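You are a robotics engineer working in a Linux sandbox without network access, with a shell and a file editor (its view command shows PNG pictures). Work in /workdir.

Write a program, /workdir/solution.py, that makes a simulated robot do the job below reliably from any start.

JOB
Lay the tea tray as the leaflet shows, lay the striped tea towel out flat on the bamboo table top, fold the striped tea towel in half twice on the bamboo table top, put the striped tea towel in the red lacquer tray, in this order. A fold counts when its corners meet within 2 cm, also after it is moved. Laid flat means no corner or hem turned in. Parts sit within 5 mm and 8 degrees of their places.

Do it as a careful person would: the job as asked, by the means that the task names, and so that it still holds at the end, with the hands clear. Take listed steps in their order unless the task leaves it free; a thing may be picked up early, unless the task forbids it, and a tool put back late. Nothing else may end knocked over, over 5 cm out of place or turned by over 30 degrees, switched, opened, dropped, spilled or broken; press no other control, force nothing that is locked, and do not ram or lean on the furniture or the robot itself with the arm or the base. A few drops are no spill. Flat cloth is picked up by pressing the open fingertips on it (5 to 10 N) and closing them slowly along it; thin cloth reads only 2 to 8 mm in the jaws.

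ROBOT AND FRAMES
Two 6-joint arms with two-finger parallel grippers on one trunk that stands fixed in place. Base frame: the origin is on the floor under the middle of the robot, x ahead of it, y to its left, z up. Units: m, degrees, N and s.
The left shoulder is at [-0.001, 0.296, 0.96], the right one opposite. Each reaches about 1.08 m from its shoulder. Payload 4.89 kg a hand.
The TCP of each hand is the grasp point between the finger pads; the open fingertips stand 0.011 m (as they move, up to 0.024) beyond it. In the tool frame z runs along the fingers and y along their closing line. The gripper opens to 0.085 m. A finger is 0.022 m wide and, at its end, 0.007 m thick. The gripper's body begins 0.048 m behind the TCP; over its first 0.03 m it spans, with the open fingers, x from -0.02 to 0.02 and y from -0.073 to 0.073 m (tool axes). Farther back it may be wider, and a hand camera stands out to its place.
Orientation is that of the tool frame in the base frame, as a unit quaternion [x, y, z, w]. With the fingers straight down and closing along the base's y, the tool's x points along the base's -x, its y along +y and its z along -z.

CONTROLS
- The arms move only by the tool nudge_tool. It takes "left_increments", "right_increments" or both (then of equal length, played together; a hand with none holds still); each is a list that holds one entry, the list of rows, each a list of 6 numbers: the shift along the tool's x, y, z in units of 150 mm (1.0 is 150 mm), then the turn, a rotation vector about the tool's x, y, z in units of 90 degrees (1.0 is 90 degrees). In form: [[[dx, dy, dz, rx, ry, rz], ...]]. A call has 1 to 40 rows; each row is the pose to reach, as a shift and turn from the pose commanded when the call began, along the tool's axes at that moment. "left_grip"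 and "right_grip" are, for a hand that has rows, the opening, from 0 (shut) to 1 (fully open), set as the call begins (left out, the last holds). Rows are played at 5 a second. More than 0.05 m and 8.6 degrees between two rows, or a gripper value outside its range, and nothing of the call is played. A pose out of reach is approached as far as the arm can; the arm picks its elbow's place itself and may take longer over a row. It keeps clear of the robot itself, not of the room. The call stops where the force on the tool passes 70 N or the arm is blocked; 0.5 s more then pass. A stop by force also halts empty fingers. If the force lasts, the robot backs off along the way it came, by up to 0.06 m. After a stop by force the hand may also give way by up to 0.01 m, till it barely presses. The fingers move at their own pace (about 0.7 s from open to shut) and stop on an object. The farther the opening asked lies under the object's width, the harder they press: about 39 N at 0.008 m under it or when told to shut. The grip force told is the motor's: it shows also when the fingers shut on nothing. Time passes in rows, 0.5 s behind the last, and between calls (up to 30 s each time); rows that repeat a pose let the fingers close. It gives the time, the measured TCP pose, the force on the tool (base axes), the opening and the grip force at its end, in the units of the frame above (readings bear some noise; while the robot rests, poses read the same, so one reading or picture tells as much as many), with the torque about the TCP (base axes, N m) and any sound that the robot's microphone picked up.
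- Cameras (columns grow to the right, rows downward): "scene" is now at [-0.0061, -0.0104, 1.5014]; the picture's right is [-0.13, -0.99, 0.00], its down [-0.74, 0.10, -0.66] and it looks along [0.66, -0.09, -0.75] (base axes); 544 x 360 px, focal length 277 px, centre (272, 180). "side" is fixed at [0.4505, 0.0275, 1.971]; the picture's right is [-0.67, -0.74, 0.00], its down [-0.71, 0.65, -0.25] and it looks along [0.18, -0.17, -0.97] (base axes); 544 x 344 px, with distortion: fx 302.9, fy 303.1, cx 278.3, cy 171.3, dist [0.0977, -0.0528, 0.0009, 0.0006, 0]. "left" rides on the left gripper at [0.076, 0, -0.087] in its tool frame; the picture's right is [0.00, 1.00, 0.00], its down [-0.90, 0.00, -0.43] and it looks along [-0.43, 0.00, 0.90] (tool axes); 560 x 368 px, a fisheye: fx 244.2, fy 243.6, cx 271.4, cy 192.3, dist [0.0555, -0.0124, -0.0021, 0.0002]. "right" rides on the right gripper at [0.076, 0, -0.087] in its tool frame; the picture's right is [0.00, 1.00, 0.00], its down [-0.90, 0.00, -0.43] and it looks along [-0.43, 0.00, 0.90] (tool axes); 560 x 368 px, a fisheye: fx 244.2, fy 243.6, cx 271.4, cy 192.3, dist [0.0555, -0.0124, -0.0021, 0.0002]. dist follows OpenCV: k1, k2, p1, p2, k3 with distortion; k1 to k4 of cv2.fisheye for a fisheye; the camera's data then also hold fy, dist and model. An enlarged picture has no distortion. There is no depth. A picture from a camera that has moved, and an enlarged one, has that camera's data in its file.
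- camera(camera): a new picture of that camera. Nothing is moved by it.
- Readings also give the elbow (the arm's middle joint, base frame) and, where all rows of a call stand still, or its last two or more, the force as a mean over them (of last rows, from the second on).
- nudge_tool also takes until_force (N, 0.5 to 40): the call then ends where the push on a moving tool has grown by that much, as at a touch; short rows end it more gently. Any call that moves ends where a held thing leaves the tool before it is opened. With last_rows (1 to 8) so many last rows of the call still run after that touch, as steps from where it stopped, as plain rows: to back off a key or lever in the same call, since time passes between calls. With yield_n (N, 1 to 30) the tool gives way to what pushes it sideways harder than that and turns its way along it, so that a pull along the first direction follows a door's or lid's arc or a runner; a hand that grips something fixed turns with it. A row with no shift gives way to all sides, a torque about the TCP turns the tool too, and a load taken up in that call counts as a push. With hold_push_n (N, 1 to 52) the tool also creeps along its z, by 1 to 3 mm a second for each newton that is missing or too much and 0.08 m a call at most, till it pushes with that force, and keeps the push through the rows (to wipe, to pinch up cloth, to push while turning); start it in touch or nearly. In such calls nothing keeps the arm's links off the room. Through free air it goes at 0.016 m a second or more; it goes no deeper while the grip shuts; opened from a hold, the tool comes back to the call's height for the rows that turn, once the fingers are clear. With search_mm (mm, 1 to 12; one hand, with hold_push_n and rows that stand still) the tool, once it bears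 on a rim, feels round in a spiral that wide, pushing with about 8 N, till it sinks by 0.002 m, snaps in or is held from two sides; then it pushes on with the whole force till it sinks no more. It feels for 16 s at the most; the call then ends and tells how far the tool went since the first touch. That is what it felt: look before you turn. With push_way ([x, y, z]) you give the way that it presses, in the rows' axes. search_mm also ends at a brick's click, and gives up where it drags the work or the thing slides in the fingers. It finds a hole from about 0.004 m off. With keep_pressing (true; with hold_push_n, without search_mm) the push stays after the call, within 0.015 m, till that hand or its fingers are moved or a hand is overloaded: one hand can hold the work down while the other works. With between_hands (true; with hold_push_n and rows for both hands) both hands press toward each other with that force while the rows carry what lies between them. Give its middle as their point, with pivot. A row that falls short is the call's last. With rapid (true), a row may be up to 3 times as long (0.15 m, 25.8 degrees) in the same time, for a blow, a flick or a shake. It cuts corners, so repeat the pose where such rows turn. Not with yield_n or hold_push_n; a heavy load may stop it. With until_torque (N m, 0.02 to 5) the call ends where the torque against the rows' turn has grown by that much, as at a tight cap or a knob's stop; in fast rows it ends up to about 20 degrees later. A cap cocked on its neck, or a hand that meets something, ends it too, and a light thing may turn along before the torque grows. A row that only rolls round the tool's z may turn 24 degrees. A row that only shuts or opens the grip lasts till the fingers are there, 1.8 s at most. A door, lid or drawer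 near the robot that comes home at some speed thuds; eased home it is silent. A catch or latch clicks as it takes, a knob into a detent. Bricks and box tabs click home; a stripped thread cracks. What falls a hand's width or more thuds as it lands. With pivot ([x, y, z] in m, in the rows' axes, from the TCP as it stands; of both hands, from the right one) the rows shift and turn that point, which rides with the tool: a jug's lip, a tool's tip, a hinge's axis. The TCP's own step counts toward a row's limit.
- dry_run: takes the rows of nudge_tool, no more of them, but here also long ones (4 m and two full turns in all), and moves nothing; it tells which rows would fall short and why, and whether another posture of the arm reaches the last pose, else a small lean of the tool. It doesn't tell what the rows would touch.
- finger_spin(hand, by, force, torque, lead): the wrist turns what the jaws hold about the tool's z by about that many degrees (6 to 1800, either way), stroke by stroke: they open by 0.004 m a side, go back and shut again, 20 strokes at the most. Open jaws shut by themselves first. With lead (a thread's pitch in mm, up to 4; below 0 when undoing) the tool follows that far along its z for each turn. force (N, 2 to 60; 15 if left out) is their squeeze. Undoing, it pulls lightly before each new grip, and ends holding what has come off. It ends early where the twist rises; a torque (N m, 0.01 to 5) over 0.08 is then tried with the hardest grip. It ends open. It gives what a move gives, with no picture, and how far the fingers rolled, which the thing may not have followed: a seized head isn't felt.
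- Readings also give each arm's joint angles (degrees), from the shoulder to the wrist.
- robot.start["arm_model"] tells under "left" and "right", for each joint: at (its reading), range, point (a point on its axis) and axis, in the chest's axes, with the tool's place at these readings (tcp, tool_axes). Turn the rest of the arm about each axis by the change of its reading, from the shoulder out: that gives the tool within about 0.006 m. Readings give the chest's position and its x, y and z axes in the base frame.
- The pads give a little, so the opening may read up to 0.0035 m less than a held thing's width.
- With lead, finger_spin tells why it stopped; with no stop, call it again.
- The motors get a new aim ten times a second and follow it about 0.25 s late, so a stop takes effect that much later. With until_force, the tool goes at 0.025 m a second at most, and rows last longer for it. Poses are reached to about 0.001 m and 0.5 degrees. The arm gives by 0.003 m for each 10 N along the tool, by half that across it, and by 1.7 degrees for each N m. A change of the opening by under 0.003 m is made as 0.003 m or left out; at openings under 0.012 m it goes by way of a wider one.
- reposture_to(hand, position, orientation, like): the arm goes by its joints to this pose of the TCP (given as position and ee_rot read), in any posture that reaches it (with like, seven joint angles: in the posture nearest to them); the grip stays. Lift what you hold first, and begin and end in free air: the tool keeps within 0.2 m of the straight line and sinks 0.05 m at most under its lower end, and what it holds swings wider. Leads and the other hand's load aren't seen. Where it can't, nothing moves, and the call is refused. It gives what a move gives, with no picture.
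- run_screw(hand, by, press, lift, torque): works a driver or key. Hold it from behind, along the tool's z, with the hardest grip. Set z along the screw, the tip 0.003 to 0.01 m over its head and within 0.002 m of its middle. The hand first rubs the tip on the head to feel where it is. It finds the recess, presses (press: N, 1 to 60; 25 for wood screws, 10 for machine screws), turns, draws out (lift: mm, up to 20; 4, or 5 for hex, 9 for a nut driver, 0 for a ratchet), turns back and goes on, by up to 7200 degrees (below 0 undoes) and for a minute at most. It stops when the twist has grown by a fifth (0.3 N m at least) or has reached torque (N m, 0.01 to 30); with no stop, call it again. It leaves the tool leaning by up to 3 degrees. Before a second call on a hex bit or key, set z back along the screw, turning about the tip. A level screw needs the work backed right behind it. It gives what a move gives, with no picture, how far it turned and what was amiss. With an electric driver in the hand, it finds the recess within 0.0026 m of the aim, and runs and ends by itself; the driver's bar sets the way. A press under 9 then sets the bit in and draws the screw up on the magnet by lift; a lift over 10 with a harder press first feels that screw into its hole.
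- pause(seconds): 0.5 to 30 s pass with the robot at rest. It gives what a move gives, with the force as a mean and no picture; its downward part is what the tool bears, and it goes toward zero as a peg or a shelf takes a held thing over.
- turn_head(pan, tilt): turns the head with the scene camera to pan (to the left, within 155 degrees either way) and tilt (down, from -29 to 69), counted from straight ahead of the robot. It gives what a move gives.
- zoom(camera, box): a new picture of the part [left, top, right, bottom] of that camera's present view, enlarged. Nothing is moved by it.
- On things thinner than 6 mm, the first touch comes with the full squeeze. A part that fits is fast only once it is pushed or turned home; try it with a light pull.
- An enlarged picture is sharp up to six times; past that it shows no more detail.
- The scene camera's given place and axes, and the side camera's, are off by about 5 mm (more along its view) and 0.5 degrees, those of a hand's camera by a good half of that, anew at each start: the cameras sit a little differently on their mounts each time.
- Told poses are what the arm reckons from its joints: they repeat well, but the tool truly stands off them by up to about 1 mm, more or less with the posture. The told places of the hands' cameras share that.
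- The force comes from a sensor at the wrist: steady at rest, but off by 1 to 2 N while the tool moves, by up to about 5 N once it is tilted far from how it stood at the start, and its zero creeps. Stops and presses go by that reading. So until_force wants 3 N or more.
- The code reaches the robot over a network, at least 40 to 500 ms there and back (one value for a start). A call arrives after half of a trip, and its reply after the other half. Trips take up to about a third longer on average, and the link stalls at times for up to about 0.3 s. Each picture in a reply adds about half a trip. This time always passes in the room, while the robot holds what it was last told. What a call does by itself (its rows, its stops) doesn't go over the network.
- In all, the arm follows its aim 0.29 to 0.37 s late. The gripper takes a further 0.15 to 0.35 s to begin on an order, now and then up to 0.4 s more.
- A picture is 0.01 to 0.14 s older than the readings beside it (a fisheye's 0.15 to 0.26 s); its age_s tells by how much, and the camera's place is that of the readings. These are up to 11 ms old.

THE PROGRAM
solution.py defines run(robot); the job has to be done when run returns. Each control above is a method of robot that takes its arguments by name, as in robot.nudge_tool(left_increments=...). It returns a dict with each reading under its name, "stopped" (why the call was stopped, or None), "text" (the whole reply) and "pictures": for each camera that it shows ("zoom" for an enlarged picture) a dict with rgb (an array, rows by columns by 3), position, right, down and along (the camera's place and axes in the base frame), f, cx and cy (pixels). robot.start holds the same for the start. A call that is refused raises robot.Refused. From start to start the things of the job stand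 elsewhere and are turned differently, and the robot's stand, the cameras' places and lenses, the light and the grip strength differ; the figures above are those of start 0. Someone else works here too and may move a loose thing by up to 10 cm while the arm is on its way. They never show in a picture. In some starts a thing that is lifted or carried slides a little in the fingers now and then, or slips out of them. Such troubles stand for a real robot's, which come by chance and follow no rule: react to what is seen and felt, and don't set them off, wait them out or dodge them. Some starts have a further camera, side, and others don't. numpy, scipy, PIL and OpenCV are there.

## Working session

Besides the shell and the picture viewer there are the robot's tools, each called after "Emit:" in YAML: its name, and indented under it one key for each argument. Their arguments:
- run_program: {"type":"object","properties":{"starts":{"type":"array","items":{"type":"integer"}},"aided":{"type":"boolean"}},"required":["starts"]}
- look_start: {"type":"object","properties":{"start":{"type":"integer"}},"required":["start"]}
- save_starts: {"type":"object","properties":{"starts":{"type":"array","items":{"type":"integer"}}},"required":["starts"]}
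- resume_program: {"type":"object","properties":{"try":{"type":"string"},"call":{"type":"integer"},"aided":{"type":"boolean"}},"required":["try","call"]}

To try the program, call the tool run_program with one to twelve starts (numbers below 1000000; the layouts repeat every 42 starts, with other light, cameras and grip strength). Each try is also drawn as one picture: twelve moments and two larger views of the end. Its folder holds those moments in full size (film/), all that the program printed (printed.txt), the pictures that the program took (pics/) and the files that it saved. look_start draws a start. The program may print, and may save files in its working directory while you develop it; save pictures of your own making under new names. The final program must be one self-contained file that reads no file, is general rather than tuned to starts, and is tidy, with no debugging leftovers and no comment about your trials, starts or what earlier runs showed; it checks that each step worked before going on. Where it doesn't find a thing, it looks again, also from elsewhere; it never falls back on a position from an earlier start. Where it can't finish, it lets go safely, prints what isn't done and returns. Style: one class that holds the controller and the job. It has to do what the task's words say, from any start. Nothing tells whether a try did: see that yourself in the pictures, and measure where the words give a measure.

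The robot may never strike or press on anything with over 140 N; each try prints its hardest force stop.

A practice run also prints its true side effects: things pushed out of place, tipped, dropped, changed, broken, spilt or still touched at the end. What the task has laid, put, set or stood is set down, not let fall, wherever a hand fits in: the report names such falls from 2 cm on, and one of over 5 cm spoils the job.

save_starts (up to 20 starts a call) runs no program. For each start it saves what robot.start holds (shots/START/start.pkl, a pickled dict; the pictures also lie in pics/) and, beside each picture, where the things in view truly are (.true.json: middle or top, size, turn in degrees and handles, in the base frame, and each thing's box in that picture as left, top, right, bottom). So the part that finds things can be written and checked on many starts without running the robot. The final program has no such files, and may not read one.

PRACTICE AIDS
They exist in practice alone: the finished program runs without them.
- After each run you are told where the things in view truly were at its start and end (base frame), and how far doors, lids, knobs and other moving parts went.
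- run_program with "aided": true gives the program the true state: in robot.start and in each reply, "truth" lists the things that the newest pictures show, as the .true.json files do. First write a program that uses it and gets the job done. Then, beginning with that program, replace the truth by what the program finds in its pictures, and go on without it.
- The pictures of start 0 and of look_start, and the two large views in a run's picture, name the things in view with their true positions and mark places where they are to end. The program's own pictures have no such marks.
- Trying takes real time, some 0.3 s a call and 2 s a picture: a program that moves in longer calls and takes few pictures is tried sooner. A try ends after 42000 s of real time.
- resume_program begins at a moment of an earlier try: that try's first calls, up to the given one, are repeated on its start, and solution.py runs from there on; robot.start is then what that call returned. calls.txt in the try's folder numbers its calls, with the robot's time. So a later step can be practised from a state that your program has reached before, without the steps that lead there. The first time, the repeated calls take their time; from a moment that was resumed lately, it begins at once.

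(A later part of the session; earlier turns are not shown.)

View /workdir/view/m.jpg

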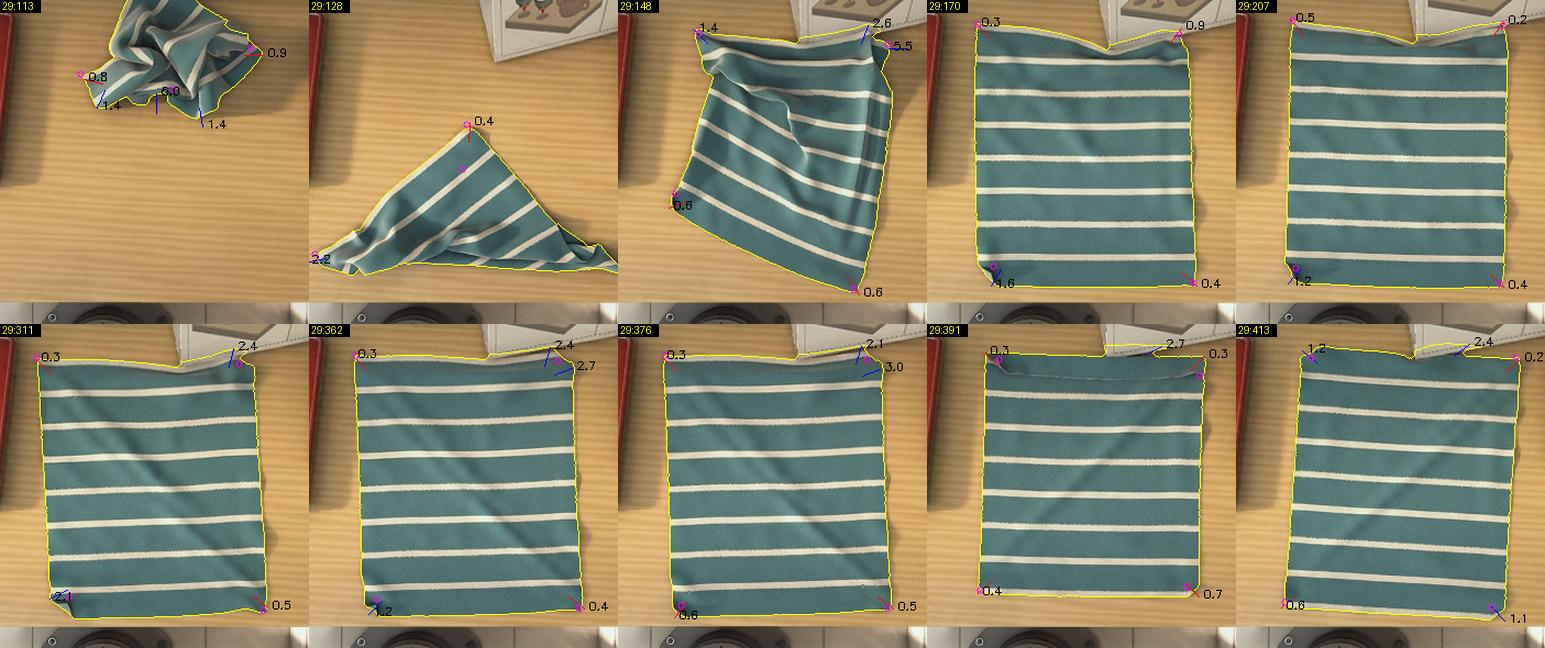

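```bash
cd /workdir && wc -l src/*.py
```

```text
   67 src/00_head.py
  130 src/10_geom.py
  143 src/20_vision.py
  197 src/25_teavision.py
  175 src/30_clothvision.py
  158 src/40_ctrl.py
  321 src/50_tea.py
  486 src/60_cloth.py
    4 src/90_run.py
 1681 total
```

```bash
cd /workdir && cat src/00_head.py src/10_geom.py
```

```text
"""Lay the tea tray, then spread the tea towel, fold it twice and put it in the red tray."""
import contextlib

import cv2
import numpy as np
from scipy import ndimage, optimize
from scipy.spatial.transform import Rotation

X, Y, Z = np.eye(3)
HANDS = ("left", "right")
OTHER = {"left": "right", "right": "left"}
SIDE = {"left": 1, "right": -1}
OPEN = 0.085
JOINT_MARGINS = np.array([(3, -3), (3, -3), (18, -5.5), (3, -3), (3, -3), (3, -3)])
TABLE = 0.74
LINK_RADII = np.array([0.07, 0.063, 0.055, 0.05])
WALL_MARGIN = 0.012
# The wrist has to stay ahead of this x or above this z, or it meets the trunk.
TRUNK = (0.25, 0.865)
SHOULDER_ROOM = 0.35

# The tea set. The tray's axes: x along its length toward the cups, y to the left of that.
TRAY_HALF, TRAY_TOP, RECESS_FLOOR = np.array([0.1125, 0.07]), 0.023, 0.018
RECESSES = np.array([(-0.0565, 0.0), (0.0495, -0.026), (0.018, 0.0335), (0.0805, 0.0335)])
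RECESS_RADII = (0.0268, 0.0165, 0.0165, 0.0165)
# ring: radius and height of the edge that a part is measured by; grip: width and height of the place
# where it is held; low: how far down on it the fingers come; play: the room it has in its seat.
PARTS = {
    "teapot": {"radius": 0.033, "height": 0.055, "ring": (0.0204, 0.055), "grip": (0.066, 0.030),
               "low": 0.013, "play": 0.004},
    "lid": {"radius": 0.0245, "height": 0.028, "ring": (0.0248, 0.007), "grip": (0.0146, 0.025),
            "low": 0.015, "play": 0.002},
    "cup": {"radius": 0.025, "height": 0.033, "ring": (0.0252, 0.033), "grip": (0.049, 0.032),
            "low": 0.013, "play": 0.003},
}
# Spout and handle as chains of balls: distance from the pot's axis, height, radius.
SPOUT = np.array([(32, 24, 6.5), (47, 30, 5.2), (56, 50, 3.5)]) / 1000
HANDLE = np.array([(-30, 41, 3.7), (-46, 44, 3.7), (-54, 39, 3.7), (-55, 28, 3.7),
                   (-50, 21, 3.7), (-33, 18, 3.7)]) / 1000
LID_SEAT = 0.048
# The leaflet's order: each part with its recess and its height over the table.
PLACES = (("teapot", 0, RECESS_FLOOR), ("lid", 0, RECESS_FLOOR + LID_SEAT),
          ("cup", 1, RECESS_FLOOR), ("cup", 2, RECESS_FLOOR), ("cup", 3, RECESS_FLOOR))
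MAP_STEP = 0.0025
TRAVEL = TABLE + 0.15
GRIP_PLAY = 0.015
HOVER = 0.016
LEFT_REST = np.array([0.5, 0.25, 1.05, 0, 0, 0])

# The towel: length and width, and the openings that pinch it where it lies flat and at a fold.
TOWEL = np.array([0.355, 0.298])
HALVED, QUARTERED = TOWEL / (2, 1), TOWEL / 2
PINCH, CREASE, NIP = 0.042, 0.035, 0.03
# How far an end juts over the table's edge; heading and lean of the fingers that take it; their yaw once it is turned.
JUT, SCOOP, TURNED = 0.021, {"left": (-76, 40), "right": (87, 45)}, {"left": -5, "right": -163}
# The way of a finger under that end: how far inside the corner, how high over the table, and the opening.
SCOOPING = ((-0.005, 0, 0.06), (-0.005, -0.028, 0.06), (0.017, -0.028, 0.06), (0.017, -0.004, 0.03), (0.017, 0.005, 0))
# The way of an end that is turned over: its share of the towel's length, its height, and its share of the roll.
PAGE = ((0.06, 0.045, 0.2), (0.3, 0.1, 0.5), (0.5, 0.115, 0.6), (0.7, 0.09, 0.7), (0.95, 0.025, 0.95), (1, 0, 1))
# Fingertips that turn the towel on the table have to turn this much farther than it.
SLIP = 1.1
# The folded towel, drawn by a corner, swings about a point this far behind the fingers.
TRAILING = 0.125
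VIEW_STEP = 0.0015
RED_TRAY, RED_FLOOR, RED_RIM = np.array([0.245, 0.215]), 0.004, 0.018
# The stages of the way along which cloth is laid out, and the fingers' lean at its end.
LAYING, BRUSH = np.array([0, 0.1, 0.25, 0.45, 0.65, 0.85, 1]), 35


def vec(*parts):
    return np.hstack(parts).astype(float)


def norm(v):
    return np.linalg.norm(v, axis=-1)


def unit(v):
    return np.asarray(v, float) / max(norm(v), 1e-9)


def heading(v):
    return np.degrees(np.arctan2(v[1], v[0]))


def towards(degrees):
    return np.stack([np.cos(np.radians(degrees)), np.sin(np.radians(degrees))], -1)


def wrap(degrees, period=360.0):
    return (degrees + period / 2) % period - period / 2


def rot(axis, degrees):
    return cv2.Rodrigues(unit(axis) * np.radians(degrees))[0]


def rotvec(R):
    return Rotation.from_matrix(R).as_rotvec()


def pose(position, yaw=0.0, lean=(0.0, 0.0)):
    """A hand's pose: TCP, turn about the vertical, and the level way (degrees) the fingertips swing."""
    return vec(position, yaw, lean)


def above(p, height):
    return p + vec(height * Z, 0, 0, 0)


def axes(p):
    """The tool's axes at a pose."""
    swing = cv2.Rodrigues(np.radians([p[5], -p[4], 0.0]))[0]
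    return swing @ rot(Z, p[3]) @ np.diag([-1.0, 1.0, -1.0])


def pose_of(position, R):
    lean = unit(R[:2, 2]) * np.degrees(np.arccos(np.clip(-R[2, 2], -1, 1)))
    turn = axes(pose(position, 0.0, lean)).T @ R
    return pose(position, -heading(turn[:2, 0]), lean)


def arm_chain(model, chest):
    """The moving joints of an arm, in the base frame."""
    keep = [i for i, a in enumerate(model["axis"]) if norm(a) > 0.5]
    return {"keep": keep, "at": np.array(model["at"])[keep], "range": np.array(model["range"])[keep],
            "point": np.array(model["point"])[keep] + chest, "axis": [unit(model["axis"][i]) for i in keep],
            "tcp": np.array(model["tcp"]) + chest, "axes": np.array(model["tool_axes"]).T}


def forward(arm, joints):
    """TCP, tool axes, joint points and joint axes of an arm."""
    R, t, points, ways = np.eye(3), np.zeros(3), [], []
    for p, a, angle in zip(arm["point"], arm["axis"], np.radians(joints - arm["at"])):
        points.append(R @ p + t)
        ways.append(R @ a)
        turn = cv2.Rodrigues(a * angle)[0]
        t, R = t + R @ (p - turn @ p), R @ turn
    return R @ arm["tcp"] + t, R @ arm["axes"], np.array(points), np.array(ways)


def inverse(arm, p, joints):
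    """Joint angles for a pose, well inside their ranges and near the given ones, or None."""
    R, (low, high) = axes(p), (arm["range"] + JOINT_MARGINS).T
    for _ in range(30):
        tcp, now, points, ways = forward(arm, joints)
        error = vec(p[:3] - tcp, 0.3 * cv2.Rodrigues(R @ now.T)[0].ravel())
        if norm(error) < 5e-4:
            return joints
        J = np.vstack([np.cross(ways, tcp - points).T, 0.3 * ways.T])
        step = np.degrees(np.linalg.solve(J.T @ J + 1e-4 * np.eye(6), J.T @ error))
        joints = np.clip(joints + step * min(1, 30 / np.abs(step).max()), low, high)
    return None


def fingertip(opening):
    """How far the fingertips stand beyond the TCP."""
    return np.sqrt(0.055 ** 2 - (opening / 2 - 0.006) ** 2) - 0.030


def tip_pose(spot, yaw, lean, opening):
    """The pose at which the fingertips have their lowest edge at a spot."""
    p = pose(spot, yaw, lean)
    R = axes(p)
    p[:3] += np.abs(R[2, :2]) @ (0.011, opening / 2 + 0.007) * Z - fingertip(opening) * R[:, 2]
    return p


def laying_track(end, way, length, drag):
    """Fingertip places that lay hanging cloth out behind them, so that its hem trails from the first touch."""
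    height = np.array([1.02, 0.95, 0.83, 0.62, 0.36, 0.1, 0]) * length
    return end + np.outer((LAYING - 1) * (length + drag), way) + np.outer(height, Z)


def finger_sections(opening):
    """Cross-sections (z, half width, inner y, outer y) of a finger, from its tip back."""
    tip, y = fingertip(opening), opening / 2
    return [(tip, 0.011, y, y + 0.007), (tip - 0.037, 0.0135, y, y + 0.017),
            (tip - 0.05, 0.018, y, y + 0.03), (-0.078, 0.02, 0.035, 0.073)]


def hand_hull(opening):
    """Points on the outside of the gripper and its camera, in the tool's axes."""
    sections = np.array(finger_sections(opening))
    sections = np.vstack([np.linspace(a, b, 4) for a, b in zip(sections, sections[1:])])
    fingers = [(a * x, side * y, z) for z, x, *ys in sections for y in ys for a in (-1, 0, 1) for side in (-1, 1)]
    body = [(*0.04 * towards(a), z) for a in range(0, 360, 45) for z in (-0.08, -0.12)]
    camera = [(0.076 + x, y, -0.095 + z) for x in (-0.02, 0.03) for y in (-0.025, 0, 0.025) for z in (-0.025, 0.02)]
    return np.array(fingers + body + camera)


def arm_balls(arm, joints):
    """The forearm and the wrist as balls: rows of x, y, z and radius."""
    tcp, R, points, _ = forward(arm, joints)
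    chain = [*points[2:5], tcp - 0.242 * R[:, 2], tcp - 0.12 * R[:, 2]]
    balls = np.vstack([np.linspace(a + 0.02 * unit(a - b), b, 10) for a, b in zip(chain, chain[1:])])
    return np.c_[balls, np.full(len(balls), 0.05)]
```

```bash
cd /workdir && cat src/60_cloth.py | head -250
```

```text
    # ---------------------------------------------------------------- handling cloth

    def rest(self, hand):
        spot = vec(self.front + 0.05, self.wall + 0.54 + 0.35 * SIDE[hand], 1.0)
        if norm(self.tip(hand) - spot) > 0.03:
            self.travel({hand: self.leaned(hand, spot)})

    def look_down(self, centre, height, radius):
        """An enlarged picture of a spot on the table, from the right camera that high over it."""
        self.rest("left")
        spot = vec(centre[0] + 0.076 - 0.1 * height, centre[1], TABLE + height - 0.1)
        self.travel({"right": self.leaned("right", spot)}, TABLE + 0.11, grip=OPEN)
        return self.look("right", vec(centre, TABLE), radius)

    def survey(self):
        """The towel as it lies; if it isn't on the free strip, it is sought round about."""
        for x, y in ((0.2, 0.03), (0.25, 0.22), (0.3, -0.15), (0.1, 0.1)):
            centre = vec(self.front + x, self.lane + y)
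            view = towel_view(self.look_down(centre, 0.47, 0.31), centre, 0.31, self.front)
            if covered(view) > 0.08:
                return view
        raise RuntimeError("the towel was not found")

    def find_red_tray(self):
        """Finds the red tray, and the middle of the free strip between it and the tea tray."""
        for x, y in ((0.22, 0.68), (0.15, 0.66), (0.3, 0.68), (0.22, 0.6)):
            centre = vec(self.front + x, self.wall + y)
            found = find_red_tray(self.look_down(centre, 0.45, 0.31), centre)
            if found:
                middle, turn = self.red_tray = found
                self.lane = (self.tray[1] + TRAY_HALF[0] + middle[1] - np.abs(towards(90 - turn)) @ RED_TRAY / 2) / 2
                return found
        raise RuntimeError("the red tray was not found")

    def obstacles(self):
        """How high things stand that the fingers must keep off; beyond the table's edge they can't press."""
        points = map_points()
        rim = np.abs(depth_in(self.red_tray, points) - 0.003) < 0.003
        low = np.maximum(RED_RIM * rim, 0.004 * (points[..., 0] < self.front - 0.012))
        return widened(np.maximum(self.fixtures(), TABLE + low), 0.007)

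    def pinch_pose(self, hand, spot, ridge, yaw=0.0, tilt=0.0, opening=PINCH, askew=0):
        """The pose that pinches up a ridge with that heading, as near to a yaw and a tilt as can be, or None."""
        ground, yaw = self.obstacles(), yaw + wrap(ridge - yaw, 180)
        swept = np.vstack([hand_hull(width) for width in np.linspace(0, opening, 3)])
        changes = [(turn, more) for turn in range(-askew, askew + 1, 15) for more in range(-40, 41, 10)
                   if abs(tilt + more) < 46 and abs(yaw + turn) < 170]
        for turn, more in sorted(changes, key=lambda change: np.hypot(1.5 * change[0], change[1])):
            lean = towards(yaw + turn) * (tilt + more)
            place = spot + towards(ridge) * 0.012 * abs(turn) / 45 + 0.008 * unit(lean)
            p = tip_pose(vec(place, TABLE + 0.002), yaw + turn, lean, opening)
            hull = p[:3] + swept @ axes(p).T
            if (hull[:, 2] > map_height(ground, hull)).all() and self.possible(hand, above(p, 0.03), opening):
                return p
        return None

    def corner_pose(self, hand, tip, along, inward, yaw):
        """The pose that pinches a ridge along one hem of a corner, or else in some other way."""
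        for ridge, across in ((along, inward), (inward, along)):
            p = self.pinch_pose(hand, tip + 0.018 * ridge + 0.03 * across, heading(ridge), yaw)
            if p is not None:
                return p
        return self.end_pose(hand, tip, unit(along + inward), yaw)

    def end_pose(self, hand, tip, inward, yaw):
        """The pose that gathers up an end of the towel, whatever its shape."""
        return self.pinch_pose(hand, tip + 0.028 * inward, heading(inward), yaw, 10, askew=45)

    def can_take(self, poses):
        return all(p is not None for p in poses.values()) and self.gap_between(poses) > 0.015

    def hover(self, poses, opening):
        if any(p is None for p in poses.values()):
            raise RuntimeError("the towel lies where the fingers can't get at it")
        self.travel({h: above(p, 0.03) for h, p in poses.items()}, TABLE + 0.1, grip=opening)

    def press(self, poses, force):
        self.move({h: [above(p, 0.002)] for h, p in poses.items()}, speed=0.05)
        self.set_grip(poses, None, hold=3, hold_push_n=force)

    def lift_off(self, hands, by=0.05 * Z, speed=0.1):
        self.move({h: [self.in_reach(h, self.shifted(h, by))] for h in hands}, speed)

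    def let_go(self, hands):
        self.set_grip(hands, 0.05, hold=4)
        self.lift_off(hands)

    def pinch(self, poses, opening=PINCH):
        """Presses the open fingertips on the cloth and shuts them along it; a hand that gets none tries again."""
        self.hover(poses, opening)
        empty = poses
        for _ in range(2):
            self.press(empty, 8)
            self.set_grip(empty, 0, hold=5, hold_push_n=8)
            empty = {h: p for h, p in empty.items() if h not in self.holding()}
            if not empty:
                return
            self.move({h: [above(p, 0.012)] for h, p in empty.items()}, speed=0.05, hold=1)
            self.set_grip(empty, opening, hold=3)
        self.let_go(poses)
        raise RuntimeError("the fingers got no hold of the towel")

    def holding(self):
        return [h for h in HANDS if 0.0008 < self.opening(h) < 0.018]

    def carry(self, paths, speed=0.2, **how):
        stopped = self.move(paths, speed, **how)
        if set(paths) - set(self.holding()):
            raise RuntimeError("the towel has left the fingers")
        if stopped and "until_force" not in how:
            raise RuntimeError(f"the towel was held up ({stopped})")

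    def side_by_side(self, track, span, yaws):
        return {h: [self.leaned(h, spot + SIDE[h] * span / 2 * Y, yaws[h], opening=0) for spot in track] for h in HANDS}

    def hang_taut(self, spot, longest, yaws):
        """Lifts the towel between both hands and draws it taut; tells how far apart they then are."""
        apart = self.tip("left") - self.tip("right")
        span = np.clip(norm(apart), 0.14, longest) - 0.015
        halfway = (apart + span * Y) / 2
        bulge = pose((span * unit(halfway) - halfway) / 2)
        self.carry({h: [lifted, (lifted + end) / 2 + SIDE[h] * bulge, end]
                    for h, (end,) in self.side_by_side([spot], span, yaws).items()
                    for lifted in [self.shifted(h, 0.05 * Z)]}, hold=2)
        self.carry(self.side_by_side([spot], longest, yaws), speed=0.008 + (longest - span) / 25, until_force=3.5)
        return self.tip("left")[1] - self.tip("right")[1] - 0.005

    def put_towel_down(self):
        """Lays whatever hangs in the fingers in a streak on the free strip, and lets go."""
        hands = self.holding()
        if not hands:
            return
        for hand in set(HANDS) - set(hands):
            self.let_go([hand])
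            self.rest(hand)
        middle = np.mean([self.tip(h) for h in hands], axis=0)
        aslant, length = (35, 0.41) if len(hands) == 1 else (0, 0.25)
        way = vec(towards(180 + aslant), 0)
        track = laying_track(vec(self.front + 0.2, self.lane + 0.015, TABLE + 0.015) + length / 2 * way, way, length, 0)
        lifted = [vec(spot[:2], TABLE + length + 0.07) for spot in (middle, track[0])]
        self.move({h: [self.leaned(h, spot + (self.tip(h) - middle) * (1, 1, 0), self.at(h)[3], opening=0)
                       for spot in (*lifted, *track)] for h in hands}, speed=0.15)
        self.let_go(hands)

    def recover(self, trouble):
        """Frees the hands after a step has failed, and looks for the red tray unless the towel hides it."""
        print(f"Taking the towel anew: {trouble}.")
        self.put_towel_down()
        with contextlib.suppress(RuntimeError):
            self.find_red_tray()

    # ---------------------------------------------------------------- spreading the towel

    def spread_towel(self, lying):
        """Looks at the towel and works on it, again and again till it lies flat; gives its corners."""
        done = [lying]
        for _ in range(30):
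            view = self.survey()
            sheet = lies_as(view, TOWEL, 0.012, 0.035)
            gaps = np.zeros(4) if sheet is None else corner_gaps(view, sheet)
            curled = np.flatnonzero(gaps > 0.0072 + 0.001 * min(done.count("stroked"), 4))
            if sheet is not None and len(curled) == 0:
                return sheet
            try:
                if len(curled) and done[-1] != "stroked":
                    done.append("stroked")
                    for k in curled:
                        self.stroke_out(sheet, k, gaps[k])
                else:
                    done.append(self.open_further(view, done, turn_over=len(curled) > 0))
            except RuntimeError as trouble:
                done.append("shaken")
                self.recover(trouble)
        raise RuntimeError("the towel would not lie flat")

    def open_further(self, view, done, turn_over):
        """Takes the towel by the best hold that it offers and lays it anew; tells how it was laid.
        The edge that trailed last is the cleanest; taken by its near edge, the towel is drawn in face down."""
        drawn = done[-1] == "drawn"
        ends = edge_ends(view, -X if drawn or turn_over else X) if lies_open(view) else None
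        whole = ends and norm(ends["left"][0] - ends["right"][0]) > TOWEL[1] - (0.05 if drawn else 0.025)
        if whole and drawn:
            self.lay_flat(self.take_edge(ends))
            return "flat"
        if whole and done[-4:].count("flat") < 2:
            yaws = self.take_edge(ends)
        else:
            yaws = done[-1] == "doubled" and self.take_short_edge(view)
        if yaws:
            self.draw_over_edge(yaws)
            return "drawn"
        stretched = done[-1] != "doubled" and extent(view) > 0.38 or done[-4:] == 2 * ["shaken", "trailed"]
        if (stretched or done[-1] in ("heaped", "drawn")) and self.take_ends(view):
            self.lay_doubled()
            return "doubled"
        trailed = done[-1] in ("doubled", "shaken")
        if trailed:
            self.take_outermost(view, 20, 0.01)
        else:
            self.take_top_layer(view)
        self.put_towel_down()
        return "trailed" if trailed else "shaken"

    def take_outermost(self, view, way, inset):
        """Pinches the towel with one hand, as far out toward a heading as can be, that far inside its outline."""
        depth = VIEW_STEP * ndimage.distance_transform_edt(view["towel"])
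        cloth = view["points"][depth > min(inset, 0.8 * depth.max())][:, :2]
        for spot in cloth[np.argsort(-cloth @ towards(way))][::150]:
            hand = "left" if spot[1] > self.lane + 0.15 else "right"
            p = self.pinch_pose(hand, spot, way, askew=90)
            if p is not None:
                self.rest(OTHER[hand])
                self.pinch({hand: p})
                return hand
        raise RuntimeError("the towel lies where it can't be pinched")

    def take_top_layer(self, view):
        """Pinches one layer alone if it can, so that the folds fall open when it is lifted."""
        for way in (135, 45, -45):
            if self.holding():
                self.let_go(self.holding())
            hand = self.take_outermost(view, way, 0.035)
            self.lift_off([hand], 0.03 * Z)
            if self.opening(hand) < 0.0028:
                return

    def take_ends(self, view):
        """Pinches two ends of the towel that lie far apart, whatever its shape; tells whether it could."""
        line, own = outline(view)
        line = line[own & (line[:, 0] > self.front + 0.015)]
        if len(line) == 0:
            return False
        pairs = [{h: end_of(view, line, SIDE[h] * towards(way)) for h in HANDS} for way in range(30, 166, 15)]
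        for ends in sorted(pairs, key=lambda ends: -norm(ends["left"][0] - ends["right"][0])):
            turn = wrap(heading(ends["left"][0] - ends["right"][0]) - 90)
            poses = {h: self.end_pose(h, *end, np.clip(turn - 75 * SIDE[h], -100, 100)) for h, end in ends.items()}
            if abs(turn) < 95 and self.can_take(poses):
                self.pinch(poses)
                return True
        return False

    def lay_doubled(self):
        """Lays the towel down doubled along the line between the hands, so that a corner trails."""
        yaws, depth = {h: -90 * SIDE[h] for h in HANDS}, TOWEL.prod() / norm(TOWEL)
        track = laying_track(vec(self.front + 0.07, self.lane, TABLE + 0.015), -X, depth, 0.05)
        span = self.hang_taut(track[0] + (-0.08, 0.06, 0.07), norm(TOWEL) - 0.03, yaws)
        # A wide span passes left of the tea tray, and ends right of a red tray that stands near the edge.
        back = np.interp(self.red_tray[0][0] - self.front, (0.22, 0.26), (2, 1))
        aside = max(span / 2 - 0.16, 0) * (1 - back * LAYING ** 2)
```

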